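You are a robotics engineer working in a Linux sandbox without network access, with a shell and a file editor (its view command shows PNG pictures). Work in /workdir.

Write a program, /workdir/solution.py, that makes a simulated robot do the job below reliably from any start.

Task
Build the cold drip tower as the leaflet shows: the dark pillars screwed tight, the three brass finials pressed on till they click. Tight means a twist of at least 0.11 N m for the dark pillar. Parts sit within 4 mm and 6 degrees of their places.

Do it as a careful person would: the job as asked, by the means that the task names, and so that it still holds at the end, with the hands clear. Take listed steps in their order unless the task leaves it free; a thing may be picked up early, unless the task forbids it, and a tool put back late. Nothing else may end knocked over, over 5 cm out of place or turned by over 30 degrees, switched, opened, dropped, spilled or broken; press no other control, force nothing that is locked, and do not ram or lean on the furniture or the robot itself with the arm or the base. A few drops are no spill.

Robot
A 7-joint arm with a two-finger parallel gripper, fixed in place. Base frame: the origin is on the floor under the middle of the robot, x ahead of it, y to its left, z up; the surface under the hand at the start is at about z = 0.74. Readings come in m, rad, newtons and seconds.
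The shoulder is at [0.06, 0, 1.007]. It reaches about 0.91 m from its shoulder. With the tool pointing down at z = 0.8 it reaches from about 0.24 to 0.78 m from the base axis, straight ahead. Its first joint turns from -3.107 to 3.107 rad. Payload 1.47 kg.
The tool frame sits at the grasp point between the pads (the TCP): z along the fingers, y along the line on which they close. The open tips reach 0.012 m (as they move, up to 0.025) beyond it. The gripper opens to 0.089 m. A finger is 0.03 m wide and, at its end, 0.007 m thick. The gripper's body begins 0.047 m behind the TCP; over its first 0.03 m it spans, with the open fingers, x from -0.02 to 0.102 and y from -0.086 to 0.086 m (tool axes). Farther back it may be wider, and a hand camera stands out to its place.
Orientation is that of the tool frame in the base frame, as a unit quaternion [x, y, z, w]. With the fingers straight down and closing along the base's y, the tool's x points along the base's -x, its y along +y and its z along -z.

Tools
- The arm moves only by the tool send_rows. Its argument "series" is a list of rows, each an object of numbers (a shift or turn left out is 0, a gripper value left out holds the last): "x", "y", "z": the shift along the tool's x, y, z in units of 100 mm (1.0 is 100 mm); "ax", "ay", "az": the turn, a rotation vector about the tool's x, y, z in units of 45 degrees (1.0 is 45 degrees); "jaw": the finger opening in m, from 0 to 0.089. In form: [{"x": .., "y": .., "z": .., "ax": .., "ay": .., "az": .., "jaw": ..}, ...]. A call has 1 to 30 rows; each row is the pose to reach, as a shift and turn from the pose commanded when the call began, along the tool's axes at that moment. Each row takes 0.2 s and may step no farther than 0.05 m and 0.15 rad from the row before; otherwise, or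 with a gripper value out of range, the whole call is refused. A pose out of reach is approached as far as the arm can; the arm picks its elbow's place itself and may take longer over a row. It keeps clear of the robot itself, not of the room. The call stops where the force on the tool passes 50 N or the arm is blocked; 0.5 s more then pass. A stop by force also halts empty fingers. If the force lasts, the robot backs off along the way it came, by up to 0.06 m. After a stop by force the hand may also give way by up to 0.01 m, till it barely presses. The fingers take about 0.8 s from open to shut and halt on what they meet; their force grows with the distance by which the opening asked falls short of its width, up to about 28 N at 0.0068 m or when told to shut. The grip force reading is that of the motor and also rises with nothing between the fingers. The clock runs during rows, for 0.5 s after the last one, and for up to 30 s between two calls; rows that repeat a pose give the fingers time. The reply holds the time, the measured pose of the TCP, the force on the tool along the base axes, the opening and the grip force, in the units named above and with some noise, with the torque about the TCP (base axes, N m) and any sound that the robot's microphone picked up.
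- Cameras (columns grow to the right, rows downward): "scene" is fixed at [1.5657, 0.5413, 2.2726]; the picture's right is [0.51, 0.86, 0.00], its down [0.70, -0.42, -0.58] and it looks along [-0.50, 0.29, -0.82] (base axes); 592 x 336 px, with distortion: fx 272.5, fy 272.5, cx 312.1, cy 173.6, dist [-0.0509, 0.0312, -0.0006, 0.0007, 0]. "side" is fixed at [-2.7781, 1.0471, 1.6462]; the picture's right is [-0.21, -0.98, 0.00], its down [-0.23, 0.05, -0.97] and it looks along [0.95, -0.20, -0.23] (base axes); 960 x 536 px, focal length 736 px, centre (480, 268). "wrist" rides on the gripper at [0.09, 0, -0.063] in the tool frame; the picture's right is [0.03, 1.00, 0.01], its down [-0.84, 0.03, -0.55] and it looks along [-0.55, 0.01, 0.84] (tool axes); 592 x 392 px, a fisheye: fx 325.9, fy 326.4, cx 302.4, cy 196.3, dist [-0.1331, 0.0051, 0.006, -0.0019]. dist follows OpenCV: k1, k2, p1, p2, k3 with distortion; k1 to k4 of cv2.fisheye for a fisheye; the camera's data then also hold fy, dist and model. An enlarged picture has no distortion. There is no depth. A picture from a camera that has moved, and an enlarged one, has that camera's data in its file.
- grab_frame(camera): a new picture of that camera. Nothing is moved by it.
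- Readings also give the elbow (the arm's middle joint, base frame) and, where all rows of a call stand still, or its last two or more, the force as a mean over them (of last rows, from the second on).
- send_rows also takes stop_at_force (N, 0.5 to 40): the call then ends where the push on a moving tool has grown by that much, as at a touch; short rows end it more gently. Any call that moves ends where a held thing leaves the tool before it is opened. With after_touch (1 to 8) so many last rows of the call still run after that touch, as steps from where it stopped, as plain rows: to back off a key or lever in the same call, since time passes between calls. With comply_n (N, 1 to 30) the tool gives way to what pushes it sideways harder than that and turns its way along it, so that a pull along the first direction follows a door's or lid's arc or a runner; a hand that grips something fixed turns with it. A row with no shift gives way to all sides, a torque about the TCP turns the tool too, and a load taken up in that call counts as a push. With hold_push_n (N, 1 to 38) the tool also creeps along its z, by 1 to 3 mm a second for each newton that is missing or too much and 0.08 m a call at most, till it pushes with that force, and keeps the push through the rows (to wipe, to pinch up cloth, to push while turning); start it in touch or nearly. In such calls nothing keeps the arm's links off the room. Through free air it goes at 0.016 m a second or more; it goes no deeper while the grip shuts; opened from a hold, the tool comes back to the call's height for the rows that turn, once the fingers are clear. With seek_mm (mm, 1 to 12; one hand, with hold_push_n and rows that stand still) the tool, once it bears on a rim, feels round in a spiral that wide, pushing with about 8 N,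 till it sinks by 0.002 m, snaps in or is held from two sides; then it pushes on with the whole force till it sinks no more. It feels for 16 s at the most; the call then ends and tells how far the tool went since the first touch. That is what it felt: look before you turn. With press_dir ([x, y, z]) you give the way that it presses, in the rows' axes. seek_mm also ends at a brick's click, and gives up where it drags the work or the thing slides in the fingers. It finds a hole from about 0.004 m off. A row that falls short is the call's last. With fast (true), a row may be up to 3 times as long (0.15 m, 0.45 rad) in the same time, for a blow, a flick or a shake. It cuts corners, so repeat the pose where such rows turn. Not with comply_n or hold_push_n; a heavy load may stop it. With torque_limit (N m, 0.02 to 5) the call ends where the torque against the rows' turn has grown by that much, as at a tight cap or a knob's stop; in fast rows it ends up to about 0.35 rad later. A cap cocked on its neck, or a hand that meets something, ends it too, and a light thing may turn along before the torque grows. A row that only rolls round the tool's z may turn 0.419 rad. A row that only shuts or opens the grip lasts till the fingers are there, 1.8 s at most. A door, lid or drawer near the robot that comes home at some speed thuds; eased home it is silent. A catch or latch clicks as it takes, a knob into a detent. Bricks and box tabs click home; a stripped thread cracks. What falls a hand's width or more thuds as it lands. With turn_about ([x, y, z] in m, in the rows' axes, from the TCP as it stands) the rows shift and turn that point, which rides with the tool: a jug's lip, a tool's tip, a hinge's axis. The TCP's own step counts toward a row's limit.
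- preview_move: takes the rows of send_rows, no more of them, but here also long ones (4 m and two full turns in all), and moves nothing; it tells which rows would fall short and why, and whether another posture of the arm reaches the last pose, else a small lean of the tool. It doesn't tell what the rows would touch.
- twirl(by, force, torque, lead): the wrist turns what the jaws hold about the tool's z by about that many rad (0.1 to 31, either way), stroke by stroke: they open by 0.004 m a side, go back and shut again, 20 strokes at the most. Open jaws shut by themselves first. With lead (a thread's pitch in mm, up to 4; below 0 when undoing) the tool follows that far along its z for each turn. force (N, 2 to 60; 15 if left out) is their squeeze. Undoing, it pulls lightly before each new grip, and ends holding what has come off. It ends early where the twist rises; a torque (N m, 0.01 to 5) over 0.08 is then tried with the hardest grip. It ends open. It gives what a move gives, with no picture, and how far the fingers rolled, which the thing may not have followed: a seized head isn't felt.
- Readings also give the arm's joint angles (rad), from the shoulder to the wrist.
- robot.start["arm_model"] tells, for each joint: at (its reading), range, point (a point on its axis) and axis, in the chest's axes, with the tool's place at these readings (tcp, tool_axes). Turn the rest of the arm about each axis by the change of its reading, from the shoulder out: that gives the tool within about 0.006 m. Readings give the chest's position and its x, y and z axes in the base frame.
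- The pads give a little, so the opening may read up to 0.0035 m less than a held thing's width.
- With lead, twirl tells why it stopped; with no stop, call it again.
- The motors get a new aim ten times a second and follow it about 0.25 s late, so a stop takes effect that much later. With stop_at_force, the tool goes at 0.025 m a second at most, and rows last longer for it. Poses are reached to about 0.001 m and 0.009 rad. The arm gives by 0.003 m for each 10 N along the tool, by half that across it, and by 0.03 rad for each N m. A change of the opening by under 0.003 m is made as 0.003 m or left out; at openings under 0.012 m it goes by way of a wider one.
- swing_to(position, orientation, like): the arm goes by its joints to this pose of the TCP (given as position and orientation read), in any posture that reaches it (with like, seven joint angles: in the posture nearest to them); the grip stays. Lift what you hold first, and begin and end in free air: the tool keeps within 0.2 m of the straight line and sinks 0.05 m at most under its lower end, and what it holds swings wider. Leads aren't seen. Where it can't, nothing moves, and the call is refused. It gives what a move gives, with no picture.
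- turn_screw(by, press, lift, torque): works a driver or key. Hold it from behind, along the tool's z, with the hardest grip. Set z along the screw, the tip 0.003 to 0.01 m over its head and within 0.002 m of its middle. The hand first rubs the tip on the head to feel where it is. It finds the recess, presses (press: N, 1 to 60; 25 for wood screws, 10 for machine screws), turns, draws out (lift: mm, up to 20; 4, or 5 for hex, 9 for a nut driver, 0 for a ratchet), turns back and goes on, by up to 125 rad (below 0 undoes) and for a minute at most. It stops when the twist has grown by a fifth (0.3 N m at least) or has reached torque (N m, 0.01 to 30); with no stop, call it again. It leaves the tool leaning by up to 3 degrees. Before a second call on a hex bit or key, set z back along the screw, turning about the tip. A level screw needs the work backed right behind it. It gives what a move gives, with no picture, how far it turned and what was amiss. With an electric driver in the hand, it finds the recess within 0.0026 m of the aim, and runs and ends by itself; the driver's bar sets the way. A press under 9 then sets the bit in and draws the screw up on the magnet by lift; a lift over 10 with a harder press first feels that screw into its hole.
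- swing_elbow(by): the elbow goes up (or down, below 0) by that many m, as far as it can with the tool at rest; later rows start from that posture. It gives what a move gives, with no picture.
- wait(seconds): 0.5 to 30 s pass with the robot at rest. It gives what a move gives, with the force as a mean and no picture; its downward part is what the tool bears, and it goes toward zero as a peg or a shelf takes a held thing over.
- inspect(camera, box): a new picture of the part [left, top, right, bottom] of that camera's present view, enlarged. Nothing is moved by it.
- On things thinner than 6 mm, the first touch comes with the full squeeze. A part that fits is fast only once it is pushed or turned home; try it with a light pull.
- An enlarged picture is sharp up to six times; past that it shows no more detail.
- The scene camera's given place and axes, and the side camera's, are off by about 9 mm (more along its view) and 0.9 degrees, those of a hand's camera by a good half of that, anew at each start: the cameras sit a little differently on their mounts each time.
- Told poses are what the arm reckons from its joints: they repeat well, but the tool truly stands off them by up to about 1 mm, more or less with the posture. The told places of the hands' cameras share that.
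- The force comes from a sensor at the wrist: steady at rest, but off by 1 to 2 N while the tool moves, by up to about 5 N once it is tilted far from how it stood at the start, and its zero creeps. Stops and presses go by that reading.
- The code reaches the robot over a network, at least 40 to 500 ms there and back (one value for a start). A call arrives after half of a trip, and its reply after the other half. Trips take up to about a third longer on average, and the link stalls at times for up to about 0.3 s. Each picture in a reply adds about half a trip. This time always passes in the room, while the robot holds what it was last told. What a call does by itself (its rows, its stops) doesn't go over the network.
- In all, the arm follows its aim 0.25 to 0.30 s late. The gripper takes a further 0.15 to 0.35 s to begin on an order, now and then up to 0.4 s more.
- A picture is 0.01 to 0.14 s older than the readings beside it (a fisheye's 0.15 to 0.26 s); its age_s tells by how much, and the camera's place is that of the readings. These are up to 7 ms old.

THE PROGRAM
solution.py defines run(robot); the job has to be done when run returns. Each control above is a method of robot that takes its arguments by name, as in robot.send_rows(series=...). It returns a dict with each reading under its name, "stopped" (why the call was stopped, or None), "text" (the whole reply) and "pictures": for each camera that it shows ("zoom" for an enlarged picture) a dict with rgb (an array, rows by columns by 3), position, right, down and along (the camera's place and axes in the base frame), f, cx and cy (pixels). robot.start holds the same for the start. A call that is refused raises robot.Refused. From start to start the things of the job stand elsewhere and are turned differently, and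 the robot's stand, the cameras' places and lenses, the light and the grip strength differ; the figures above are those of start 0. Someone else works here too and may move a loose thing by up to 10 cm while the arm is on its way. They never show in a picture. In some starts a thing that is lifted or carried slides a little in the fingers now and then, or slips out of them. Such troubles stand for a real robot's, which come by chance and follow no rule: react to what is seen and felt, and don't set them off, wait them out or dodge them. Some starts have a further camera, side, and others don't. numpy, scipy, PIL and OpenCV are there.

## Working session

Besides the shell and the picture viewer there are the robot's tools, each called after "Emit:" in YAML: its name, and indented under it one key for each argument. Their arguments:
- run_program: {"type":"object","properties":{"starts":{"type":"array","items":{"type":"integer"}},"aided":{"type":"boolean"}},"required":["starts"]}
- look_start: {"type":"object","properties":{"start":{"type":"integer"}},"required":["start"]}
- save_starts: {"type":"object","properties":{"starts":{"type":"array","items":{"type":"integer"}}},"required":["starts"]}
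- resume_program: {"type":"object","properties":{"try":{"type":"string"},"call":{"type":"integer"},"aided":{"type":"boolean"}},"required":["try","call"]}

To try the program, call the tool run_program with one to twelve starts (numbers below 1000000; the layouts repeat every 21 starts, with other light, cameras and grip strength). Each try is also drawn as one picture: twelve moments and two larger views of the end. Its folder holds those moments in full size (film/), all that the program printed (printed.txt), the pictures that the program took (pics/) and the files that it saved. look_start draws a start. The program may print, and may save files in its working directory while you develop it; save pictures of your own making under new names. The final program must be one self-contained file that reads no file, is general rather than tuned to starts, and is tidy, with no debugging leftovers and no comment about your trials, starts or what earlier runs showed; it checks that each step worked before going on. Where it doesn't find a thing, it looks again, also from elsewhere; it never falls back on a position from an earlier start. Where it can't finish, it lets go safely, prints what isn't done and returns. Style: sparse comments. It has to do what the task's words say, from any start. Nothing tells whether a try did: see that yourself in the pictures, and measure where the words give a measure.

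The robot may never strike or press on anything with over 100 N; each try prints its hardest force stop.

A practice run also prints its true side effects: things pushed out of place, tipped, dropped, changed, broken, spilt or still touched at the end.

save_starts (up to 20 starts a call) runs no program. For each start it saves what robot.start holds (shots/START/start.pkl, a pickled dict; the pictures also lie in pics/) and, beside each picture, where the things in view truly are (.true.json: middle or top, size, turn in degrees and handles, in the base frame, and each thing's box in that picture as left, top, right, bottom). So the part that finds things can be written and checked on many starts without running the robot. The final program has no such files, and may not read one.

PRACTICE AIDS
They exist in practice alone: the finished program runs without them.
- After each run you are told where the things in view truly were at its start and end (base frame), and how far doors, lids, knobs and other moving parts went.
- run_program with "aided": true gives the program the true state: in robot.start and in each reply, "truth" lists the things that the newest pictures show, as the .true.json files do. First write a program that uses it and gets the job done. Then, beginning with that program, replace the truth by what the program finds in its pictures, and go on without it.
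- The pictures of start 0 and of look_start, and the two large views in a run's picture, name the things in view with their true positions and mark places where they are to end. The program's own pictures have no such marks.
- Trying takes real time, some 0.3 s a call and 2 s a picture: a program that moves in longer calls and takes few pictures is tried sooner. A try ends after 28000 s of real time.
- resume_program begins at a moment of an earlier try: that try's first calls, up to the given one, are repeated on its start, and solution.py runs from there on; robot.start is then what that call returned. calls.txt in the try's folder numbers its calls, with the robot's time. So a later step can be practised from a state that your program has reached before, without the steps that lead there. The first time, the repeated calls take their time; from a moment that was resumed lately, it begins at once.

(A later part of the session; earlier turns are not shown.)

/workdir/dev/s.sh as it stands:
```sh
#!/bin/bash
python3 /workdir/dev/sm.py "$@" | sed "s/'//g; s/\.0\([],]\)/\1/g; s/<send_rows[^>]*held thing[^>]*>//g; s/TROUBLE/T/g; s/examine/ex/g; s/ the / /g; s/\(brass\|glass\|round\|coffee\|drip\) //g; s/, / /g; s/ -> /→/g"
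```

Emit:
run_program:
  starts: [20,42,48]
  aided: true

```text
start 20: the program ran to its end; ended at 1209 s after 620 calls; force stops 0; side effects: none; picture: runs/034_start20/film.png
truly, at the start (base frame, m): tower base middle [0.441, 0.316, 0.748], turned 25.0 degrees; glass carafe middle [0.412, 0.06, 0.775], turned -60.0 degrees; round shelf middle [0.174, 0.398, 0.751], turned 169.0 degrees; round shelf middle [0.319, 0.526, 0.751], turned -3.0 degrees; glass tube middle [0.004, 0.596, 0.772], turned -13.0 degrees; coffee basket middle [0.524, -0.067, 0.765], turned -51.0 degrees; pale pillar middle [0.593, 0.19, 0.822], turned -16.0 degrees; pale pillar middle [0.624, 0.148, 0.822], turned -77.0 degrees; pale pillar middle [0.694, 0.083, 0.822], turned 91.0 degrees; brass drip cup middle [0.723, 0.022, 0.778], turned -118.0 degrees; glass globe middle [0.304, 0.182, 0.78], turned 47.0 degrees; globe cover middle [0.26, 0.632, 0.747], turned -51.0 degrees; dark pillar middle [0.558, 0.121, 0.808], turned 67.0 degrees; dark pillar middle [0.602, 0.085, 0.808], turned -149.0 degrees; dark pillar middle [0.646, 0.049, 0.808], turned 43.0 degrees; brass finial middle [0.526, 0.466, 0.74], turned -32.0 degrees
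truly, at the end (base frame, m): tower base middle [0.441, 0.316, 0.748], turned 25.0 degrees; glass carafe middle [0.441, 0.315, 0.802], turned -20.0 degrees; round shelf middle [0.442, 0.316, 1.0], turned 145.0 degrees; round shelf middle [0.441, 0.316, 0.866], turned -95.0 degrees; glass tube middle [0.442, 0.316, 0.9], turned -72.0 degrees; coffee basket middle [0.442, 0.316, 0.917], turned -2.0 degrees; pale pillar middle [0.503, 0.309, 0.943], turned 44.0 degrees; pale pillar middle [0.404, 0.264, 0.943], turned -47.0 degrees; pale pillar middle [0.415, 0.373, 0.943], turned 121.0 degrees; brass drip cup middle [0.442, 0.315, 0.996], turned -98.0 degrees; glass globe middle [0.442, 0.315, 1.057], turned 77.0 degrees; globe cover middle [0.443, 0.315, 1.114], turned -81.0 degrees; dark pillar middle [0.503, 0.31, 0.816], turned 172.0 degrees; dark pillar middle [0.414, 0.373, 0.816], turned -46.0 degrees; dark pillar middle [0.404, 0.264, 0.816], turned 152.0 degrees; brass finial middle [0.504, 0.309, 1.016], turned -96.0 degrees
The tower is built.

start 42: the program ran to its end; ended at 1441 s after 681 calls; force stops 0; side effects: none; picture: runs/034_start42/film.png
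truly, at the start (base frame, m): tower base middle [0.337, 0.348, 0.757], turned -113.0 degrees; glass carafe middle [-0.123, 0.547, 0.784], turned 74.0 degrees; round shelf middle [0.09, 0.398, 0.759], turned -10.0 degrees; round shelf middle [0.239, 0.595, 0.759], turned 16.0 degrees; glass tube middle [0.435, 0.212, 0.78], turned 79.0 degrees; coffee basket middle [0.553, 0.114, 0.773], turned -125.0 degrees; pale pillar middle [0.534, 0.349, 0.83], turned -130.0 degrees; pale pillar middle [0.572, 0.285, 0.83], turned 84.0 degrees; pale pillar middle [0.612, 0.255, 0.83], turned 25.0 degrees; brass drip cup middle [0.669, 0.214, 0.786], turned -3.0 degrees; glass globe middle [0.616, 0.046, 0.789], turned 121.0 degrees; globe cover middle [-0.03, 0.424, 0.756], turned 100.0 degrees; dark pillar middle [0.492, 0.286, 0.816], turned -107.0 degrees; dark pillar middle [0.541, 0.257, 0.816], turned 3.0 degrees; dark pillar middle [0.59, 0.228, 0.816], turned -109.0 degrees; brass finial middle [-0.041, 0.678, 0.749], turned -73.0 degrees
truly, at the end (base frame, m): tower base middle [0.336, 0.348, 0.757], turned -114.0 degrees; glass carafe middle [0.336, 0.348, 0.81], turned -1.0 degrees; round shelf middle [0.337, 0.348, 1.006], turned 6.0 degrees; round shelf middle [0.336, 0.348, 0.873], turned 7.0 degrees; glass tube middle [0.337, 0.349, 0.907], turned 119.0 degrees; coffee basket middle [0.338, 0.349, 0.923], turned 177.0 degrees; pale pillar middle [0.285, 0.311, 0.949], turned -120.0 degrees; pale pillar middle [0.329, 0.41, 0.949], turned 154.0 degrees; pale pillar middle [0.393, 0.322, 0.949], turned 55.0 degrees; brass drip cup middle [0.337, 0.347, 1.002], turned 37.0 degrees; glass globe middle [0.337, 0.347, 1.062], turned 171.0 degrees; globe cover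 middle [0.338, 0.347, 1.119], turned 50.0 degrees; dark pillar middle [0.286, 0.311, 0.824], turned -154.0 degrees; dark pillar middle [0.329, 0.41, 0.824], turned -29.0 degrees; dark pillar middle [0.393, 0.323, 0.824], turned 172.0 degrees; brass finial middle [0.285, 0.311, 1.022], turned 4.0 degrees
The tower is built.

start 48: the program ran to its end; ended at 1413 s after 737 calls; force stops 0; side effects: none; picture: runs/034_start48/film.png
truly, at the start (base frame, m): tower base middle [0.361, 0.442, 0.762], turned -8.0 degrees; glass carafe middle [0.535, 0.06, 0.788], turned -112.0 degrees; round shelf middle [0.054, 0.451, 0.765], turned 84.0 degrees; round shelf middle [0.198, 0.595, 0.764], turned 9.0 degrees; glass tube middle [0.152, 0.303, 0.785], turned -23.0 degrees; coffee basket middle [0.43, 0.163, 0.778], turned -35.0 degrees; pale pillar middle [0.578, 0.368, 0.834], turned -121.0 degrees; pale pillar middle [0.618, 0.324, 0.834], turned 134.0 degrees; pale pillar middle [0.657, 0.272, 0.834], turned -6.0 degrees; brass drip cup middle [0.674, 0.215, 0.791], turned -77.0 degrees; glass globe middle [-0.151, 0.582, 0.793], turned -27.0 degrees; globe cover middle [-0.025, 0.76, 0.761], turned 102.0 degrees; dark pillar middle [0.542, 0.348, 0.82], turned -10.0 degrees; dark pillar middle [0.575, 0.303, 0.82], turned -125.0 degrees; dark pillar middle [0.608, 0.258, 0.82], turned 177.0 degrees; brass finial middle [0.074, 0.721, 0.754], turned 92.0 degrees
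truly, at the end (base frame, m): tower base middle [0.361, 0.442, 0.762], turned -8.0 degrees; glass carafe middle [0.362, 0.442, 0.814], turned -43.0 degrees; round shelf middle [0.361, 0.442, 0.876], turned 111.0 degrees; round shelf middle [0.361, 0.443, 1.006], turned -8.0 degrees; glass tube middle [0.362, 0.442, 0.909], turned 5.0 degrees; coffee basket middle [0.361, 0.442, 0.925], turned 4.0 degrees; pale pillar middle [0.409, 0.404, 0.951], turned -111.0 degrees; pale pillar middle [0.304, 0.419, 0.951], turned 173.0 degrees; pale pillar middle [0.37, 0.502, 0.951], turned 53.0 degrees; brass drip cup middle [0.362, 0.443, 1.002], turned -47.0 degrees; glass globe middle [0.361, 0.444, 1.061], turned -77.0 degrees; globe cover middle [0.362, 0.444, 1.117], turned 62.0 degrees; dark pillar middle [0.37, 0.502, 0.828], turned -126.0 degrees; dark pillar middle [0.304, 0.419, 0.828], turned 72.0 degrees; dark pillar middle [0.409, 0.404, 0.828], turned 37.0 degrees; brass finial middle [0.37, 0.502, 1.022], turned 175.0 degrees
The tower is built.
```

```bash
cd /workdir; dev/s.sh 034 | cut -c1-1500
```

```text
034_start20 s0.956 cNone cNone stock s0.9558 |1dar 0.6 <T 125 finial had to be laid anew> 3.5 tw17.2! |2dar 4.0 tw17.5! |3dar 3.7 tw17.2! |4car 0.7 |5she 0.3 |6tub 0.3 |7bas -0.0 |8pal 0.2 |9pal 0.5 |10pal 0.5 |11she 0.8 |12fin 2.4 snap@20 |13fin 2.1 snap@12 |14fin <grasp 508 finial lean 0.30 pitch 1.80 w 18> 1.8 snap@12 |15cup 0.7 |16glo 1.1 |17cov 0.8 <END 620> 

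034_start42 s0.9449 cNone cNone stock s0.9451 |1dar 4.1 tw18.5 tw1.5! |2dar 3.7 tw18.5 tw1.5! |3dar 3.9 tw18.3 tw1.5! |4car 0.1 |5she 0.1 |6tub -0.4 |7bas  <T 279 basket slipped from fingers> <SLIP 279 basket h 41 d 262 w 16> <ex 319 basket (0.61 [492,32,770] 95)→(0.81 [491,33,762] 90)> <grasp 322 basket lean 0.00 pitch 1.58 w 53> m335she:F0.0/0.0 m337tub:F0.0/0.0 0.9 |8pal -0.0 |9pal 0.0 |10pal -0.0 |11she -0.2 |12fin 2.1 snap@20 |13fin <T 501 fingers did not close on finial> <ex 524 finial (1 [-41,678,748] 85)→(0 [-29,602,748] 85)> 1.7 snap@20 |14fin 1.4 snap@20 |15cup 0.5 |16glo 0.4 |17cov 0.0 <END 681> 

034_start48 s0.9262 cNone cNone stock s0.9258 |1dar 3.7 tw15.0! |2dar 8.6 8.7 8.8 9.0 2.7 tw15.4! |3dar 2.7 tw15.4! |4car 0.2 |5she 0.1 |6tub <T 269 fingers did not close on tube> <ex 294 tube (0.88 [152,303,785] 0)→None [(0.23 [207,263,784] 135)]> <T 294 there is no tube where one seemed to be> <ex 331 tube (0.67 [223,256,794] 33)→(0.75 [228,267,785] 0)> -0.0 |7bas 0.3 |8pal 0.3 |9pal -0.1 |10pal 0.6 |11she 0.5 |12fin m514she:F0.78/0.0 <T 514 tower is not where it was> m529she:F0.11/0.0 1.2 snap@28 |13fin m565she:F0.66/0.0 <T 565 tower is not where it was> m580she:F0.81/0.0 1.1 snap@20 |14fin <grasp 605 finial lean 0.30 pitch 1.20 w 18> 1.7 snap@38 |15cup 1.0 |16glo 0.4 |17cov <grasp 713 cover lean 0.30 pitch 0.30 w 18> 0.6 <END 737> 
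```

```bash
cd /workdir && grep "secure>press" runs/034_start48/log.txt | grep -v "travel\|settle\|grip" | cut -c1-190; cat dev/sm.py | head -40; grep -h "heard: snap" runs/0[23]*/log.txt | grep "^#" | grep -o "hold_push_n': [0-9]*" | sort | uniq -c
```

```text
#540 1071s secure>press>feel 10 {'stop_at_force': 4} p[357.7,502.6,1049.3] F[-4.1,2.8,4.4] T[-0.01,0.53,-0.42] w0.0 q[1.4,0.3,0.1,2.0,-1.7,1.5,2.3] stopped in row 7: the force on the tool ch
#541 1073s secure>press 6 {'hold_push_n': 12} p[357.5,502.8,1048.9] F[-4.4,2.7,10.1] T[-0.02,0.41,-0.44] w0.0 q[1.4,0.3,0.1,2.0,-1.7,1.5,2.3] 
#542 1075s secure>press 6 {'hold_push_n': 20} p[358.1,502.6,1048.6] F[-4.6,2.7,18.4] T[-0.03,0.37,-0.46] w0.0 q[1.4,0.3,0.0,2.0,-1.7,1.5,2.3] 
#543 1076s secure>press 6 {'hold_push_n': 28} p[359.0,503.5,1047.7] F[-5.2,2.1,26.1] T[-0.04,0.26,-0.42] w0.0 q[1.4,0.3,0.0,2.0,-1.7,1.5,2.3] heard: snap
#544 1079s secure>press 7  p[358.4,502.5,1070.2] F[-4.1,2.8,3.1] T[-0.01,0.48,-0.42] w0.0 q[1.4,0.3,0.1,2.0,-1.7,1.5,2.3] 
#592 1164s secure>press>feel 10 {'stop_at_force': 4} p[296.5,410.9,1049.4] F[-2.0,5.5,4.4] T[-0.37,0.31,-0.76] w0.0 q[1.2,-0.4,-0.0,2.8,-2.7,0.8,2.8] stopped in row 7: the force on the tool 
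#593 1166s secure>press 6 {'hold_push_n': 12} p[296.8,411.6,1048.8] F[-2.2,5.1,10.2] T[-0.31,0.27,-0.78] w0.0 q[1.2,-0.4,-0.0,2.8,-2.7,0.8,2.8] 
#594 1168s secure>press 6 {'hold_push_n': 20} p[296.9,412.3,1047.9] F[-2.7,4.6,17.2] T[-0.28,0.24,-0.79] w0.0 q[1.2,-0.4,-0.0,2.8,-2.7,0.8,2.8] heard: snap
#595 1170s secure>press 7  p[296.7,411.8,1074.8] F[-1.7,5.4,3.2] T[-0.38,0.32,-0.73] w0.0 q[1.2,-0.5,-0.0,2.7,-2.7,0.7,2.8] 
#643 1253s secure>press>feel 10 {'stop_at_force': 4} p[403.2,393.6,1049.4] F[-1.6,5.9,4.1] T[-0.38,0.22,-0.62] w0.0 q[0.7,-0.3,0.0,2.6,2.7,0.8,-2.8] stopped in row 7: the force on the tool c
#644 1254s secure>press 6 {'hold_push_n': 12} p[403.9,394.2,1049.0] F[-1.9,5.7,9.9] T[-0.27,0.17,-0.63] w0.0 q[0.7,-0.2,0.0,2.6,2.7,0.8,-2.9] 
#645 1256s secure>press 6 {'hold_push_n': 20} p[404.9,395.0,1048.7] F[-2.2,5.4,18.0] T[-0.22,0.15,-0.61] w0.0 q[0.7,-0.2,0.0,2.6,2.8,0.9,-2.9] 
#646 1258s secure>press 6 {'hold_push_n': 28} p[405.7,395.8,1047.8] F[-2.5,5.2,25.5] T[-0.09,0.09,-0.66] w0.0 q[0.7,-0.2,0.0,2.6,2.8,0.9,-2.9] 
#647 1260s secure>press 6 {'hold_push_n': 38} p[406.2,397.1,1047.3] F[-2.8,4.4,35.2] T[-0.06,0.07,-0.57] w0.0 q[0.7,-0.2,0.0,2.6,2.8,0.9,-2.9] heard: snap
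#648 1262s secure>press 7  p[404.1,394.4,1056.7] F[-1.3,5.8,2.6] T[-0.36,0.2,-0.62] w0.0 q[0.7,-0.3,0.1,2.6,2.7,0.8,-2.8] 
import sys,glob,re
# compact summary of logs: one token group per step
for r in sys.argv[1:]:
  for d in sorted(glob.glob(f'/workdir/runs/{r}*')):
    out=[]
    try: L=open(d+'/log.txt').read().split('\n')
    except FileNotFoundError: continue
    for l in L:
        w=l.replace("'",'').replace('(',' ').replace(', ',' ').split()
        if not w or l[0]=='#': continue
        if w[0]=='STEP': out.append(f'|{w[1]}'+(w[2] if w[3]=='pillar' else w[w.index("after")-1])[:3])
        elif w[0]=='confirm': out.append('c'+w[3].lstrip('0') if w[3]=='None' or float(w[3])<0.7 else '')
        elif w[0]=='held':
            mv=max(abs(x) for x in eval(w[6])); out.append(f'h{w[1]}:{w[3]}/{mv}' if float(w[3])<0.7 or mv>2.5 else '')
        elif w[0]=='measure':
            mv=max(abs(x) for x in eval(w[7])); out.append(f'm{w[1]}{w[2][:3]}:{w[3][0]}{w[4]}/{mv}' if (w[3]=='False' and w[2]!='cup') or 0<float(w[4])<0.6 or mv>2.2 else '')
        elif w[0]=='lowered': out.append(str(eval(w[3])[2]))
        elif w[0]=='twirl':
            m=re.search(r'rolled: (\S+)',l); out.append('tw'+(f'{float(m[1]):.1f}' if m else '?')+('!' if 'torque asked' in l else '['+l.split('stopped:')[1]+']' if 'stopped' in l else ''))
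        elif w[0]=='swing_to': out.append('U')
        elif w[0]=='cal': out.append('s'+w[-1])
        elif w[0]=='stock': out.append('stock')
        elif w[0]=='preview': out.append('P'+w[1] if 'short by' in l else '')
        elif w[0]=='send_rows' and 'heard' in l: out.append(l.split('heard: ')[1][:30]+'@'+(w[2] if w[2][0]!='[' else '#'+w[1]))
        elif w[0] in('examine','grasp','SLIP','DROP','TROUBLE','END','send_rows') or re.match(r'\S*(Error|Trouble|Refused)',l): out.append('<'+l.strip()[:110]+'>')
    print(d.split('/')[-1],' '.join(o for o in out if o),'\n')
      6 hold_push_n': 12
     48 hold_push_n': 20
     17 hold_push_n': 28
      1 hold_push_n': 38
```

View /workdir/runs/034_start48/film.png

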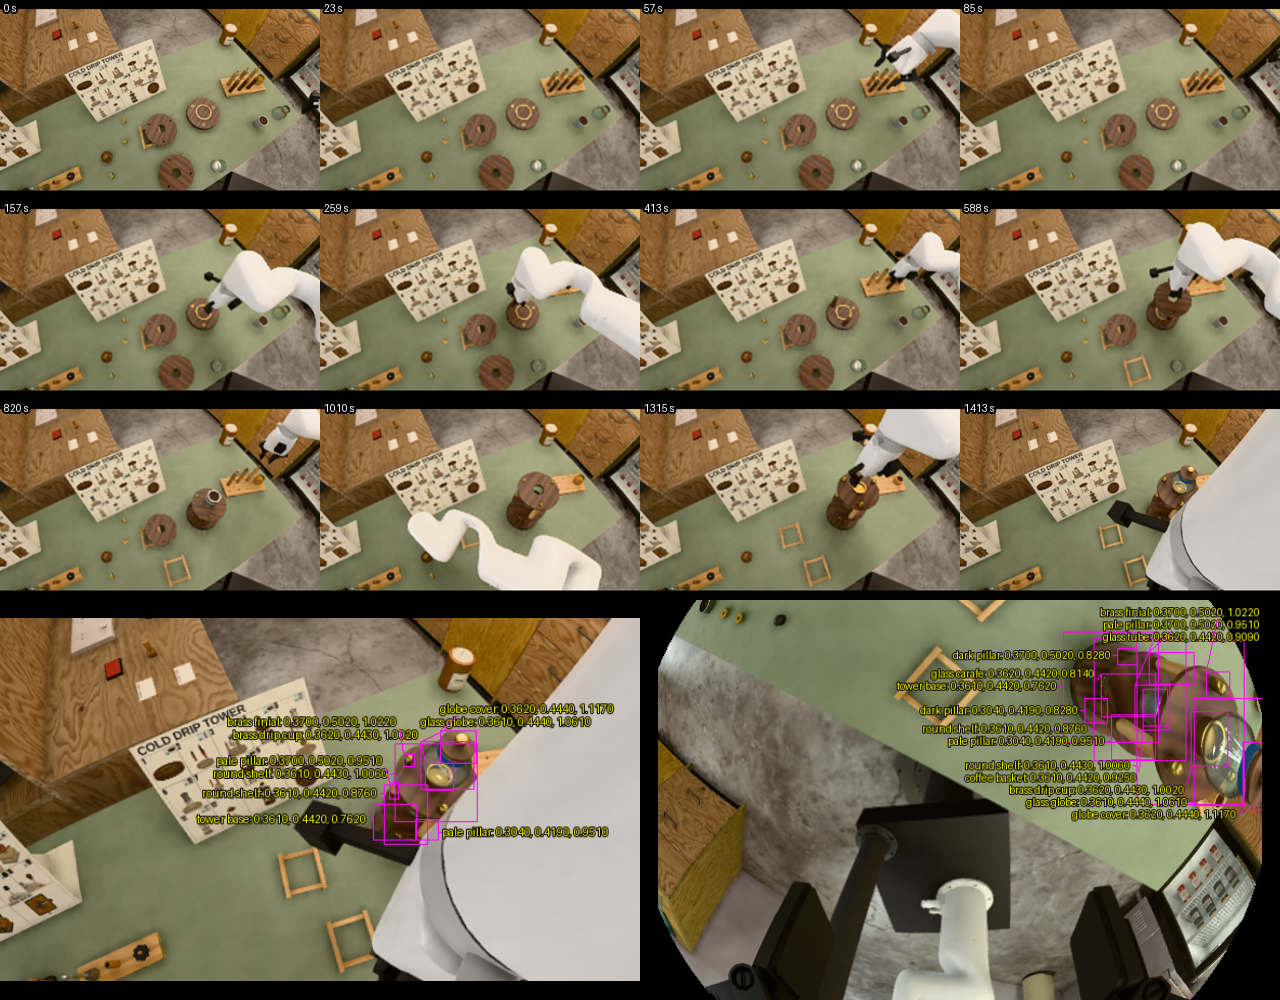

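Emit:
run_program:
  starts: [43,45,46,47,51,53,60,30]
  aided: true

```text
start 43: the program ran to its end; ended at 1384 s after 665 calls; force stops 0; side effects: none; picture: runs/035_start43/film.png
truly, at the start (base frame, m): tower base middle [0.53, 0.183, 0.757], turned -60.0 degrees; glass carafe middle [0.133, 0.48, 0.784], turned -32.0 degrees; round shelf middle [0.243, 0.317, 0.76], turned 31.0 degrees; round shelf middle [0.418, 0.419, 0.76], turned -3.0 degrees; glass tube middle [0.647, -0.223, 0.781], turned 143.0 degrees; coffee basket middle [0.373, 0.145, 0.773], turned 145.0 degrees; pale pillar middle [0.633, 0.113, 0.83], turned -120.0 degrees; pale pillar middle [0.694, 0.063, 0.83], turned -136.0 degrees; pale pillar middle [0.734, 0.047, 0.83], turned -155.0 degrees; brass drip cup middle [0.801, -0.016, 0.787], turned 4.0 degrees; glass globe middle [0.472, 0.009, 0.789], turned -123.0 degrees; globe cover middle [0.202, 0.631, 0.756], turned -104.0 degrees; dark pillar middle [0.622, 0.049, 0.816], turned -76.0 degrees; dark pillar middle [0.672, 0.022, 0.816], turned -66.0 degrees; dark pillar middle [0.721, -0.004, 0.816], turned 14.0 degrees; brass finial middle [0.354, 0.571, 0.749], turned -178.0 degrees
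truly, at the end (base frame, m): tower base middle [0.53, 0.182, 0.757], turned -60.0 degrees; glass carafe middle [0.531, 0.182, 0.81], turned -77.0 degrees; round shelf middle [0.531, 0.182, 1.005], turned -61.0 degrees; round shelf middle [0.531, 0.182, 0.873], turned -60.0 degrees; glass tube middle [0.532, 0.183, 0.907], turned -175.0 degrees; coffee basket middle [0.533, 0.182, 0.923], turned 95.0 degrees; pale pillar middle [0.477, 0.214, 0.949], turned -80.0 degrees; pale pillar middle [0.584, 0.213, 0.949], turned -86.0 degrees; pale pillar middle [0.529, 0.12, 0.949], turned -145.0 degrees; brass drip cup middle [0.531, 0.182, 1.001], turned 45.0 degrees; glass globe middle [0.531, 0.183, 1.061], turned -103.0 degrees; globe cover middle [0.531, 0.183, 1.117], turned -169.0 degrees; dark pillar middle [0.477, 0.214, 0.824], turned 171.0 degrees; dark pillar middle [0.584, 0.213, 0.824], turned 173.0 degrees; dark pillar middle [0.53, 0.12, 0.824], turned -117.0 degrees; brass finial middle [0.584, 0.213, 1.021], turned -62.0 degrees
The tower is built.

start 45: the program ran to its end; ended at 1444 s after 712 calls; force stops 0; side effects: none; picture: runs/035_start45/film.png
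truly, at the start (base frame, m): tower base middle [0.601, 0.194, 0.768], turned -63.0 degrees; glass carafe middle [0.488, -0.094, 0.799], turned -4.0 degrees; round shelf middle [0.305, 0.271, 0.77], turned -87.0 degrees; round shelf middle [0.477, 0.362, 0.77], turned -7.0 degrees; glass tube middle [0.357, 0.091, 0.795], turned -173.0 degrees; coffee basket middle [0.485, 0.112, 0.787], turned 30.0 degrees; pale pillar middle [0.723, 0.03, 0.852], turned -143.0 degrees; pale pillar middle [0.74, -0.003, 0.852], turned 57.0 degrees; pale pillar middle [0.807, -0.063, 0.852], turned -152.0 degrees; brass drip cup middle [0.82, -0.137, 0.802], turned -23.0 degrees; glass globe middle [0.093, 0.408, 0.805], turned 148.0 degrees; globe cover middle [0.249, 0.524, 0.767], turned 25.0 degrees; dark pillar middle [0.658, 0.01, 0.836], turned -87.0 degrees; dark pillar middle [0.699, -0.04, 0.836], turned -20.0 degrees; dark pillar middle [0.74, -0.091, 0.836], turned -122.0 degrees; brass finial middle [0.179, 0.394, 0.759], turned -60.0 degrees
truly, at the end (base frame, m): tower base middle [0.601, 0.194, 0.768], turned -63.0 degrees; glass carafe middle [0.6, 0.194, 0.829], turned 36.0 degrees; round shelf middle [0.601, 0.194, 0.901], turned -63.0 degrees; round shelf middle [0.601, 0.194, 1.052], turned -63.0 degrees; glass tube middle [0.602, 0.194, 0.94], turned -162.0 degrees; coffee basket middle [0.603, 0.194, 0.959], turned 170.0 degrees; pale pillar middle [0.541, 0.233, 0.988], turned -53.0 degrees; pale pillar middle [0.597, 0.123, 0.988], turned 67.0 degrees; pale pillar middle [0.664, 0.226, 0.988], turned -122.0 degrees; brass drip cup middle [0.602, 0.194, 1.048], turned 7.0 degrees; glass globe middle [0.601, 0.193, 1.117], turned 78.0 degrees; globe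 cover middle [0.602, 0.193, 1.181], turned -25.0 degrees; dark pillar middle [0.664, 0.227, 0.845], turned -58.0 degrees; dark pillar middle [0.597, 0.123, 0.845], turned -65.0 degrees; dark pillar middle [0.541, 0.233, 0.845], turned -105.0 degrees; brass finial middle [0.664, 0.226, 1.071], turned 107.0 degrees
The tower is built.

start 46: the program ran to its end; ended at 1356 s after 642 calls; force stops 0; side effects: none; picture: runs/035_start46/film.png
truly, at the start (base frame, m): tower base middle [0.506, -0.263, 0.755], turned 7.0 degrees; glass carafe middle [0.391, 0.196, 0.784], turned -43.0 degrees; round shelf middle [0.398, 0.047, 0.755], turned 85.0 degrees; round shelf middle [0.583, 0.018, 0.755], turned -46.0 degrees; glass tube middle [0.293, -0.418, 0.781], turned 32.0 degrees; coffee basket middle [0.343, -0.546, 0.773], turned 101.0 degrees; pale pillar middle [0.478, -0.435, 0.836], turned 74.0 degrees; pale pillar middle [0.468, -0.498, 0.836], turned -112.0 degrees; pale pillar middle [0.465, -0.585, 0.836], turned -137.0 degrees; brass drip cup middle [0.442, -0.657, 0.787], turned -124.0 degrees; glass globe middle [0.311, -0.208, 0.79], turned -88.0 degrees; globe cover middle [0.563, 0.291, 0.754], turned 32.0 degrees; dark pillar middle [0.426, -0.446, 0.82], turned -173.0 degrees; dark pillar middle [0.421, -0.509, 0.82], turned -55.0 degrees; dark pillar middle [0.417, -0.571, 0.82], turned -171.0 degrees; brass finial middle [0.478, 0.252, 0.746], turned -119.0 degrees
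truly, at the end (base frame, m): tower base middle [0.506, -0.263, 0.755], turned 7.0 degrees; glass carafe middle [0.506, -0.263, 0.813], turned -118.0 degrees; round shelf middle [0.507, -0.263, 0.883], turned 7.0 degrees; round shelf middle [0.507, -0.263, 1.029], turned -113.0 degrees; glass tube middle [0.507, -0.264, 0.92], turned 62.0 degrees; coffee basket middle [0.508, -0.264, 0.939], turned 132.0 degrees; pale pillar middle [0.569, -0.29, 0.967], turned 104.0 degrees; pale pillar middle [0.498, -0.194, 0.967], turned -82.0 degrees; pale pillar middle [0.451, -0.305, 0.967], turned -117.0 degrees; brass drip cup middle [0.507, -0.263, 1.025], turned -104.0 degrees; glass globe middle [0.508, -0.263, 1.091], turned -68.0 degrees; globe cover middle [0.509, -0.263, 1.154], turned -28.0 degrees; dark pillar middle [0.498, -0.195, 0.829], turned -180.0 degrees; dark pillar middle [0.451, -0.305, 0.829], turned -132.0 degrees; dark pillar middle [0.569, -0.29, 0.829], turned 174.0 degrees; brass finial middle [0.451, -0.305, 1.047], turned 127.0 degrees
The tower is built.

start 47: the program ran to its end; ended at 1365 s after 635 calls; force stops 0; side effects: none; picture: runs/035_start47/film.png
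truly, at the start (base frame, m): tower base middle [0.441, 0.398, 0.754], turned -36.0 degrees; glass carafe middle [0.081, 0.667, 0.782], turned 51.0 degrees; round shelf middle [0.169, 0.45, 0.757], turned -130.0 degrees; round shelf middle [0.298, 0.607, 0.757], turned 1.0 degrees; glass tube middle [0.49, 0.009, 0.778], turned 147.0 degrees; coffee basket middle [0.358, 0.225, 0.771], turned 121.0 degrees; pale pillar middle [0.543, 0.19, 0.829], turned -169.0 degrees; pale pillar middle [0.573, 0.169, 0.829], turned -137.0 degrees; pale pillar middle [0.653, 0.112, 0.829], turned 64.0 degrees; brass drip cup middle [0.695, 0.077, 0.785], turned 117.0 degrees; glass globe middle [0.64, 0.453, 0.787], turned 54.0 degrees; globe cover middle [-0.03, 0.697, 0.753], turned -144.0 degrees; dark pillar middle [0.507, 0.125, 0.815], turned 53.0 degrees; dark pillar middle [0.56, 0.103, 0.815], turned -51.0 degrees; dark pillar middle [0.613, 0.08, 0.815], turned -96.0 degrees; brass finial middle [-0.007, 0.525, 0.746], turned 154.0 degrees
truly, at the end (base frame, m): tower base middle [0.441, 0.398, 0.754], turned -37.0 degrees; glass carafe middle [0.441, 0.398, 0.809], turned 11.0 degrees; round shelf middle [0.442, 0.398, 1.007], turned -157.0 degrees; round shelf middle [0.442, 0.398, 0.873], turned -37.0 degrees; glass tube middle [0.443, 0.399, 0.907], turned -166.0 degrees; coffee basket middle [0.443, 0.399, 0.924], turned 118.0 degrees; pale pillar middle [0.48, 0.448, 0.95], turned -88.0 degrees; pale pillar middle [0.467, 0.34, 0.95], turned -117.0 degrees; pale pillar middle [0.379, 0.405, 0.95], turned 104.0 degrees; brass drip cup middle [0.443, 0.398, 1.003], turned 156.0 degrees; glass globe middle [0.442, 0.398, 1.064], turned 63.0 degrees; globe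 cover middle [0.442, 0.398, 1.121], turned 166.0 degrees; dark pillar middle [0.466, 0.34, 0.822], turned -113.0 degrees; dark pillar middle [0.379, 0.405, 0.823], turned 135.0 degrees; dark pillar middle [0.479, 0.448, 0.823], turned 103.0 degrees; brass finial middle [0.48, 0.448, 1.024], turned 162.0 degrees
The tower is built.

start 51: the program ran to its end; ended at 1395 s after 686 calls; force stops 0; side effects: none; picture: runs/035_start51/film.png
truly, at the start (base frame, m): tower base middle [0.564, -0.13, 0.749], turned -166.0 degrees; glass carafe middle [0.276, 0.372, 0.775], turned 47.0 degrees; round shelf middle [0.349, 0.17, 0.751], turned 9.0 degrees; round shelf middle [0.56, 0.19, 0.746], turned -46.0 degrees; glass tube middle [0.356, -0.168, 0.772], turned -10.0 degrees; coffee basket middle [0.418, -0.434, 0.765], turned 13.0 degrees; pale pillar middle [0.659, -0.256, 0.821], turned -174.0 degrees; pale pillar middle [0.657, -0.311, 0.821], turned -153.0 degrees; pale pillar middle [0.642, -0.377, 0.821], turned -168.0 degrees; brass drip cup middle [0.623, -0.444, 0.778], turned -68.0 degrees; glass globe middle [0.425, -0.251, 0.78], turned 45.0 degrees; globe cover middle [0.463, 0.428, 0.748], turned -108.0 degrees; dark pillar middle [0.62, -0.256, 0.807], turned 172.0 degrees; dark pillar middle [0.612, -0.311, 0.807], turned -175.0 degrees; dark pillar middle [0.605, -0.366, 0.807], turned 177.0 degrees; brass finial middle [0.286, 0.251, 0.741], turned 69.0 degrees
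truly, at the end (base frame, m): tower base middle [0.565, -0.13, 0.749], turned -166.0 degrees; glass carafe middle [0.565, -0.13, 0.801], turned -33.0 degrees; round shelf middle [0.565, -0.13, 0.864], turned -46.0 degrees; round shelf middle [0.565, -0.131, 0.994], turned -46.0 degrees; glass tube middle [0.567, -0.129, 0.897], turned 5.0 degrees; coffee basket middle [0.568, -0.129, 0.913], turned 62.0 degrees; pale pillar middle [0.58, -0.19, 0.938], turned -174.0 degrees; pale pillar middle [0.506, -0.113, 0.938], turned -103.0 degrees; pale pillar middle [0.609, -0.088, 0.938], turned -128.0 degrees; brass drip cup middle [0.566, -0.131, 0.99], turned -58.0 degrees; glass globe middle [0.566, -0.131, 1.049], turned 65.0 degrees; globe cover middle [0.567, -0.132, 1.105], turned -169.0 degrees; dark pillar middle [0.609, -0.088, 0.815], turned -10.0 degrees; dark pillar middle [0.506, -0.113, 0.815], turned -13.0 degrees; dark pillar middle [0.579, -0.19, 0.815], turned 25.0 degrees; brass finial middle [0.609, -0.088, 1.01], turned 152.0 degrees
The tower is built.

start 53: the program ran to its end; ended at 1917 s after 1050 calls; force stops 0; side effects: none; picture: runs/035_start53/film.png
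truly, at the start (base frame, m): tower base middle [0.566, -0.137, 0.754], turned 113.0 degrees; glass carafe middle [0.361, -0.426, 0.785], turned 58.0 degrees; round shelf middle [0.411, 0.156, 0.755], turned 75.0 degrees; round shelf middle [0.597, 0.115, 0.754], turned -52.0 degrees; glass tube middle [0.362, 0.373, 0.781], turned 6.0 degrees; coffee basket middle [0.341, -0.054, 0.773], turned 6.0 degrees; pale pillar middle [0.633, -0.305, 0.837], turned -41.0 degrees; pale pillar middle [0.63, -0.347, 0.837], turned 69.0 degrees; pale pillar middle [0.597, -0.412, 0.837], turned -106.0 degrees; brass drip cup middle [0.537, -0.499, 0.788], turned 101.0 degrees; glass globe middle [0.369, -0.222, 0.791], turned -5.0 degrees; globe cover middle [0.467, 0.306, 0.753], turned -98.0 degrees; dark pillar middle [0.567, -0.286, 0.822], turned 32.0 degrees; dark pillar middle [0.549, -0.347, 0.822], turned 71.0 degrees; dark pillar middle [0.53, -0.408, 0.822], turned 38.0 degrees; brass finial middle [0.709, 0.369, 0.746], turned 158.0 degrees
truly, at the end (base frame, m): tower base middle [0.566, -0.138, 0.754], turned 112.0 degrees; glass carafe middle [0.567, -0.137, 0.815], turned 123.0 degrees; round shelf middle [0.481, -0.12, 0.819], turned 33.0 degrees; round shelf middle [0.55, -0.073, 0.851], turned -103.0 degrees; glass tube middle [0.362, 0.373, 0.781], turned 6.0 degrees; coffee basket middle [0.341, -0.054, 0.773], turned 6.0 degrees; pale pillar middle [0.633, -0.305, 0.838], turned -41.0 degrees; pale pillar middle [0.63, -0.347, 0.838], turned 69.0 degrees; pale pillar middle [0.597, -0.412, 0.838], turned -106.0 degrees; brass drip cup middle [0.537, -0.499, 0.788], turned 101.0 degrees; glass globe middle [0.362, -0.231, 0.791], turned -16.0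 degrees; globe cover middle [0.467, 0.306, 0.753], turned -98.0 degrees; dark pillar middle [0.576, -0.068, 0.83], turned 21.0 degrees; dark pillar middle [0.501, -0.164, 0.83], turned 150.0 degrees; dark pillar middle [0.622, -0.181, 0.83], turned 73.0 degrees; brass finial middle [0.709, 0.369, 0.746], turned 158.0 degrees
Stopped: no round shelf is to be seen. Not done: round shelf, glass tube, coffee basket, pale pillar, pale pillar, pale pillar, round shelf, brass finial, brass finial, brass finial, brass drip cup, glass globe, globe cover.

start 60: the program ran to its end; ended at 1466 s after 712 calls; force stops 0; side effects: none; picture: runs/035_start60/film.png
truly, at the start (base frame, m): tower base middle [0.496, -0.208, 0.753], turned -99.0 degrees; glass carafe middle [0.566, 0.158, 0.78], turned -82.0 degrees; round shelf middle [0.387, 0.01, 0.756], turned 160.0 degrees; round shelf middle [0.592, -0.011, 0.754], turned -40.0 degrees; glass tube middle [0.311, -0.232, 0.776], turned -138.0 degrees; coffee basket middle [0.294, -0.323, 0.769], turned 161.0 degrees; pale pillar middle [0.523, -0.451, 0.826], turned -148.0 degrees; pale pillar middle [0.528, -0.535, 0.826], turned 87.0 degrees; pale pillar middle [0.555, -0.553, 0.826], turned 15.0 degrees; brass drip cup middle [0.566, -0.652, 0.782], turned -69.0 degrees; glass globe middle [0.306, -0.582, 0.785], turned -174.0 degrees; globe cover middle [0.367, 0.179, 0.752], turned 124.0 degrees; dark pillar middle [0.466, -0.493, 0.812], turned 172.0 degrees; dark pillar middle [0.488, -0.544, 0.812], turned -111.0 degrees; dark pillar middle [0.511, -0.595, 0.812], turned -61.0 degrees; brass finial middle [0.426, 0.128, 0.745], turned -17.0 degrees
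truly, at the end (base frame, m): tower base middle [0.496, -0.209, 0.753], turned -100.0 degrees; glass carafe middle [0.496, -0.209, 0.806], turned -114.0 degrees; round shelf middle [0.496, -0.209, 0.868], turned 140.0 degrees; round shelf middle [0.497, -0.209, 0.998], turned -100.0 degrees; glass tube middle [0.497, -0.21, 0.901], turned -118.0 degrees; coffee basket middle [0.497, -0.21, 0.917], turned -179.0 degrees; pale pillar middle [0.557, -0.22, 0.943], turned -128.0 degrees; pale pillar middle [0.476, -0.151, 0.943], turned 97.0 degrees; pale pillar middle [0.457, -0.256, 0.943], turned 35.0 degrees; brass drip cup middle [0.497, -0.209, 0.994], turned -30.0 degrees; glass globe middle [0.498, -0.209, 1.053], turned -134.0 degrees; globe cover middle [0.498, -0.21, 1.109], turned 64.0 degrees; dark pillar middle [0.475, -0.151, 0.819], turned 83.0 degrees; dark pillar middle [0.457, -0.256, 0.819], turned 73.0 degrees; dark pillar middle [0.557, -0.219, 0.819], turned 130.0 degrees; brass finial middle [0.476, -0.151, 1.014], turned 177.0 degrees
The tower is built.

start 30: the program ran to its end; ended at 1252 s after 614 calls; force stops 0; side effects: none; picture: runs/035_start30/film.png
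truly, at the start (base frame, m): tower base middle [0.564, -0.13, 0.749], turned -166.0 degrees; glass carafe middle [0.276, 0.372, 0.775], turned 47.0 degrees; round shelf middle [0.349, 0.17, 0.751], turned 9.0 degrees; round shelf middle [0.56, 0.19, 0.746], turned -46.0 degrees; glass tube middle [0.356, -0.168, 0.772], turned -10.0 degrees; coffee basket middle [0.418, -0.434, 0.765], turned 13.0 degrees; pale pillar middle [0.659, -0.256, 0.821], turned -174.0 degrees; pale pillar middle [0.657, -0.311, 0.821], turned -153.0 degrees; pale pillar middle [0.642, -0.377, 0.821], turned -168.0 degrees; brass drip cup middle [0.623, -0.444, 0.778], turned -68.0 degrees; glass globe middle [0.425, -0.251, 0.78], turned 45.0 degrees; globe cover middle [0.463, 0.428, 0.748], turned -108.0 degrees; dark pillar middle [0.62, -0.256, 0.807], turned 172.0 degrees; dark pillar middle [0.612, -0.311, 0.807], turned -175.0 degrees; dark pillar middle [0.605, -0.366, 0.807], turned 177.0 degrees; brass finial middle [0.286, 0.251, 0.741], turned 69.0 degrees
truly, at the end (base frame, m): tower base middle [0.564, -0.13, 0.749], turned -167.0 degrees; glass carafe middle [0.564, -0.13, 0.801], turned -33.0 degrees; round shelf middle [0.564, -0.131, 0.994], turned -47.0 degrees; round shelf middle [0.564, -0.13, 0.864], turned -47.0 degrees; glass tube middle [0.564, -0.13, 0.897], turned 0.0 degrees; coffee basket middle [0.565, -0.13, 0.913], turned 53.0 degrees; pale pillar middle [0.609, -0.089, 0.938], turned -124.0 degrees; pale pillar middle [0.578, -0.191, 0.938], turned -143.0 degrees; pale pillar middle [0.505, -0.112, 0.938], turned -138.0 degrees; brass drip cup middle [0.563, -0.131, 0.99], turned -48.0 degrees; glass globe middle [0.562, -0.131, 1.049], turned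 64.0 degrees; globe cover middle [0.562, -0.131, 1.105], turned -168.0 degrees; dark pillar middle [0.608, -0.088, 0.815], turned -10.0 degrees; dark pillar middle [0.505, -0.112, 0.815], turned -16.0 degrees; dark pillar middle [0.577, -0.19, 0.815], turned 25.0 degrees; brass finial middle [0.609, -0.089, 1.01], turned 142.0 degrees
The tower is built.
```

```bash
cd /workdir; dev/s.sh 035 | cut -c1-2500
```

```text
035_start30 s0.9279 cNone cNone stock s0.9279 |1dar 2.8 tw15.0! |2dar 2.2 tw15.2! |3dar 2.3 tw15.1! |4car -1.1 |5she -0.8 |6tub -0.5 |7bas -0.3 |8pal 0.2 |9pal 0.6 |10pal -0.0 |11she -0.7 |12fin 2.4 snap@20 |13fin 2.7 snap@12 |14fin 2.4 snap@20 |15cup -0.2 |16glo 0.2 |17cov 0.6 <END 614> 

035_start43 s0.9418 cNone cNone stock s0.9407 |1dar 4.4 tw19.0 tw1.5! |2dar 4.3 tw18.5 tw1.9! |3dar 4.2 tw18.7 tw1.9! |4car 0.5 |5she 0.3 |6tub h258:0.94/6.6 9.2 0.2 |7bas h285:0.91/7.3 -0.6 |8pal 0.3 |9pal 0.2 |10pal 0.3 |11she 0.3 |12fin 0.4 snap@28 |13fin <T 457 finial slipped from fingers> <SLIP 457 finial h 29 d 430 w 0> <ex 497 finial (0.66 [360,575,750] 62)→(0 [360,574,749] 85)> <ex 509 finial (0 [360,574,749] 85)→(0 [360,574,749] 85)> 1.0 snap@28 |14fin 1.1 snap@20 |15cup h598:0.77/5.0 1.6 |16glo 0.5 |17cov 0.4 <END 665> 

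035_start45 s1.0801 cNone cNone stock s1.0788 |1dar 4.6 tw18.7 tw0.5! |2dar 4.2 tw18.5 tw0.7! |3dar 4.7 tw18.5 tw0.7! |4car -0.0 |5she 1.1 |6tub <T 246 fingers did not close on tube> <ex 269 tube (0.89 [358,91,796] 0)→None [(0.18 [393,76,791] 89)]> <T 269 there is no tube where one seemed to be> <ex 307 tube (0.65 [418,25,807] 14)→(0.79 [424,30,796] 0)> 0.6 |7bas 0.1 |8pal <grasp 363 pale lean 0.30 pitch 0.30 w 23> 0.5 |9pal 0.8 |10pal 0.5 |11she 1.2 |12fin <grasp 473 finial lean 0.45 pitch 1.95 w 20> 0.1 <T 490 finial had to be laid anew> <ex 515 finial (0 [336,431,760] 86)→(0 [335,433,760] 85)> 2.2 snap@20 |13fin 2.3 snap@20 |14fin 2.1 snap@20 |15cup <grasp 630 cup lean 0.30 pitch 0.30 w 54> 0.5 |16glo 0.8 |17cov <grasp 685 cover lean 0.30 pitch 0.30 w 21> 0.5 <END 712> 

035_start46 s1.0416 cNone stock s1.0419 |1dar 3.9 tw18.5 tw0.5! |2dar 3.9 tw18.5 tw0.5! |3dar 4.0 tw18.9 tw0.2! |4car <T 205 fingers did not close on carafe> <ex 229 carafe (0.92 [391,196,784] 0)→(0.87 [357,179,784] 0)> 0.1 |5she 0.3 |6tub -0.0 |7bas 0.1 |8pal -0.2 |9pal 0.2 |10pal 0.2 |11she -0.0 |12fin 2.3 snap@28 |13fin 2.0 snap@28 |14fin 2.5 snap@28 |15cup <grasp 558 cup lean 0.30 pitch 0.30 w 52> 0.9 |16glo -0.0 |17cov h627:0.88/3.8 5.7 4.1 <END 642> 

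035_start47 s0.9566 cNone cNone stock s0.9566 |1dar 3.1 tw16.0! |2dar 3.4 tw15.8! |3dar h173:0.99/16.0 3.8 tw15.8! |4car 0.3 |5she 0.5 |6tub 0.7 |7bas <T 279 fingers did not close on basket> <ex 304 basket (0.94 [358,225,771] 0)→(0.9 [325,178,771] 0)> 0.4 |8pal 0.5 |9pal 0.5 |10pal 0.4 |11she 0.8 |12fin 2.6 snap@28 |13fin 2.3 snap@28 |14fin <grasp 518 finial lean 0.30 pitch 1.80 w 18> 1.7 snap@20 |15cup 1.4 |16glo 0.7 |17cov 1.6 <END 635> 

035_start51 s0.927 cNone cNone stock s0.9271 |1dar 2.6 tw15.0! |2dar 3.2 tw15.2! |3dar 2.7 tw15.2! |4car -0.1 |5she 19.5 21.4 0.2 |6tub 8.6 -2.2 |7bas <T 282 fingers did not close on basket> <ex 305 basket (0.94 [418,-434,766] 0)→None [(0.26 [427,-381,833] 34)]> <T 305 there is no basket where one seemed to be> <ex 342 basket (0.84 [366,-357,768] 1)→(0.9 [366,-357,766] 0)> -0.5 |8pal 0.1 |9pal -0.4 |10pal 1.0 |11she 0.5 |12fin 0.5 snap@28 |13fin 1.1 snap@28 |14fin 0.2 snap@28 |15cup 0.6 |16glo 0.2 |17cov 1.4 <END 686> 

035_start53 s1.0665 cNone cNone stock s1.0668 |1dar 4.0 tw17.6! |2dar 4.2 tw18.3 tw0.0! |3dar 4.7 tw17.9! |4car 1.0 |5she  <T 225 shelf slipped from fingers> <SLIP 225 shelf h 249 d 8 w 50> m234bas:T0.58/0.1 <ex 261 shelf (0.27 [567,-90,807] 32)→None [(0.33 [560,-122,785] 23)]> <ex 274 shelf (0 [616,-138,778] 0)→None [(0.33 [575,-151,776] 21)]> <ex 288 shelf (0 [541,-95,778] 0)→None [(0.38 [551,-144,778] 24)]> <ex 302 shelf (0 [541,-182,778] 0)→None [(0.4 [553,-149,773] 27)]> <ex 351 shelf (0 [616,-138,778] 0)→None [(0.34 [576,-148,775] 17)]> <ex 365 shelf (0 [541,-95,778] 0)→None [(0.35 [559,-119,776] 27)]> <ex 379 shelf (0 [541,-182,778] 0)→None [(0.39 [551,-147,773] 23)]> m382dar:F0.19/0.0 m384dar:F0.44/0.0 m386dar:F0.3/0.0 <T 402 hand met something in its way> m412bas:T0.64/2.3 h415:0.61/0.7 <T 416 hand met something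 in its way> h419:0.69/0.5 -1.2 m442dar:F0.31/0.0 m446dar:F0.38/0.0 <T 456 hand was held up: arm falls short> m464bas:F0.49/0.0 <T 468 hand met something in its way> <T 482 shelf slipped from fingers> <SLIP 482 shelf h 190 d 4 w 0> <ex 518 shelf (0.32 [347,-62,819] 17)→None [(0.28 [344,-53,804] 10)]> <ex 530 shelf (0 [616,-138,778] 0)→None [(0.36 [577,-148,769] 13)]> <ex 544 shelf (0 [541,-95,778] 0)→None [(0.35 [590,-142,771] 28)]> <ex 558 shelf (0 [541,-182,778] 0)→None [(0.41 [566,-153,769] 15)]> <ex 606 shelf (0 [616,-138,778] 0)→None [(0.44 [577,-149,771] 18)]> <ex 620 shelf (0 [541,-95,778] 0)→None [(0.36 [573,-147,775] 13)]> <ex 634 shelf (0 [541,-182,778] 0)→None [(0.42 [567,-154,768] 13)]> <ex 696 shelf (0.28 [651,114,808] 43)→None [(0.16 [663,153,734] 8)]> <ex 708 shelf (0 [616,-138,778] 0)→None [(0.44 [577,-149,771] 18)]> <ex 722 shelf (0 [541,-95,778] 0)→None [(0.29 [581,-141,768] 18)]> <ex 736 shelf (0 [541,-182,778] 0)→None [(0.41 [564,-151,768] 12)]> <ex 815 shelf (0 [616,-138,778] 0)→None [(0.45 [577,-149,770] 17)]> <ex 829 shelf (0 [541,-95,778] 0)→None [(0.38 [571,-147,777] 13)]> <ex 843 shelf (0 [541,-182,778] 0)→None [(0.41 [566,-153,768] 14)]> <ex 896 shelf (0 [616,-138,778] 0)→None [(0.44 [576,-145,768] 10)]> <ex 910 shelf (0 [541,-95,778] 0)→None [(0.34 [573,-143,771] 7)]> <ex 924 shelf (0 [541,-182,778] 0)→None [(0.4 [569,-152,770] 15)]> <ex 1021 shelf (0 [616,-138,778] 0)→None [(0.44 [577,-149,770] 18)]> <ex 1035 shelf (0 [541,-95,778] 0)→None [(0.31 [577,-131,770] 13)]> <ex 1049 shelf (0 [541,-182,778] 0)→None [(0.41 [566,-153,769] 15)]> <END 1050> 

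035_start60 s0.9272 cNone cNone stock s0.9273 |1dar 4.3 tw18.3 tw2.3! |2dar 4.1 tw18.5 tw2.3! |3dar <grasp 166 dark lean 0.30 pitch 0.30 w 19> 3.8 tw18.7 tw2.7! |4car -0.1 |5she 0.2 |6tub 0.1 |7bas 0.2 |8pal 0.3 |9pal 0.7 |10pal <grasp 358 pale lean 0.30 pitch 0.30 w 19> 0.3 |11she 0.3 |12fin thud stopped in row 6: hel@#425 <T 425 finial slipped from fingers> <SLIP 425 finial h 185 d 196 w 0> <ex 468 finial (0.8 [697,-160,745] 85)→(0 [697,-159,744] 85)> 1.3 snap@20 |13fin 0.7 snap@28 |14fin <ex 563 finial (0 [697,-159,744] 85)→(0 [696,-159,745] 85)> <T 571 finial cannot be gripped where it is> <ex 596 finial (0 [683,-132,745] 85)→(0 [675,-114,745] 85)> 1.8 snap@12 |15cup <grasp 634 cup lean 0.60 pitch 0.60 w 46> 0.8 |16glo 0.4 |17cov 1.3 <END 712> 
```

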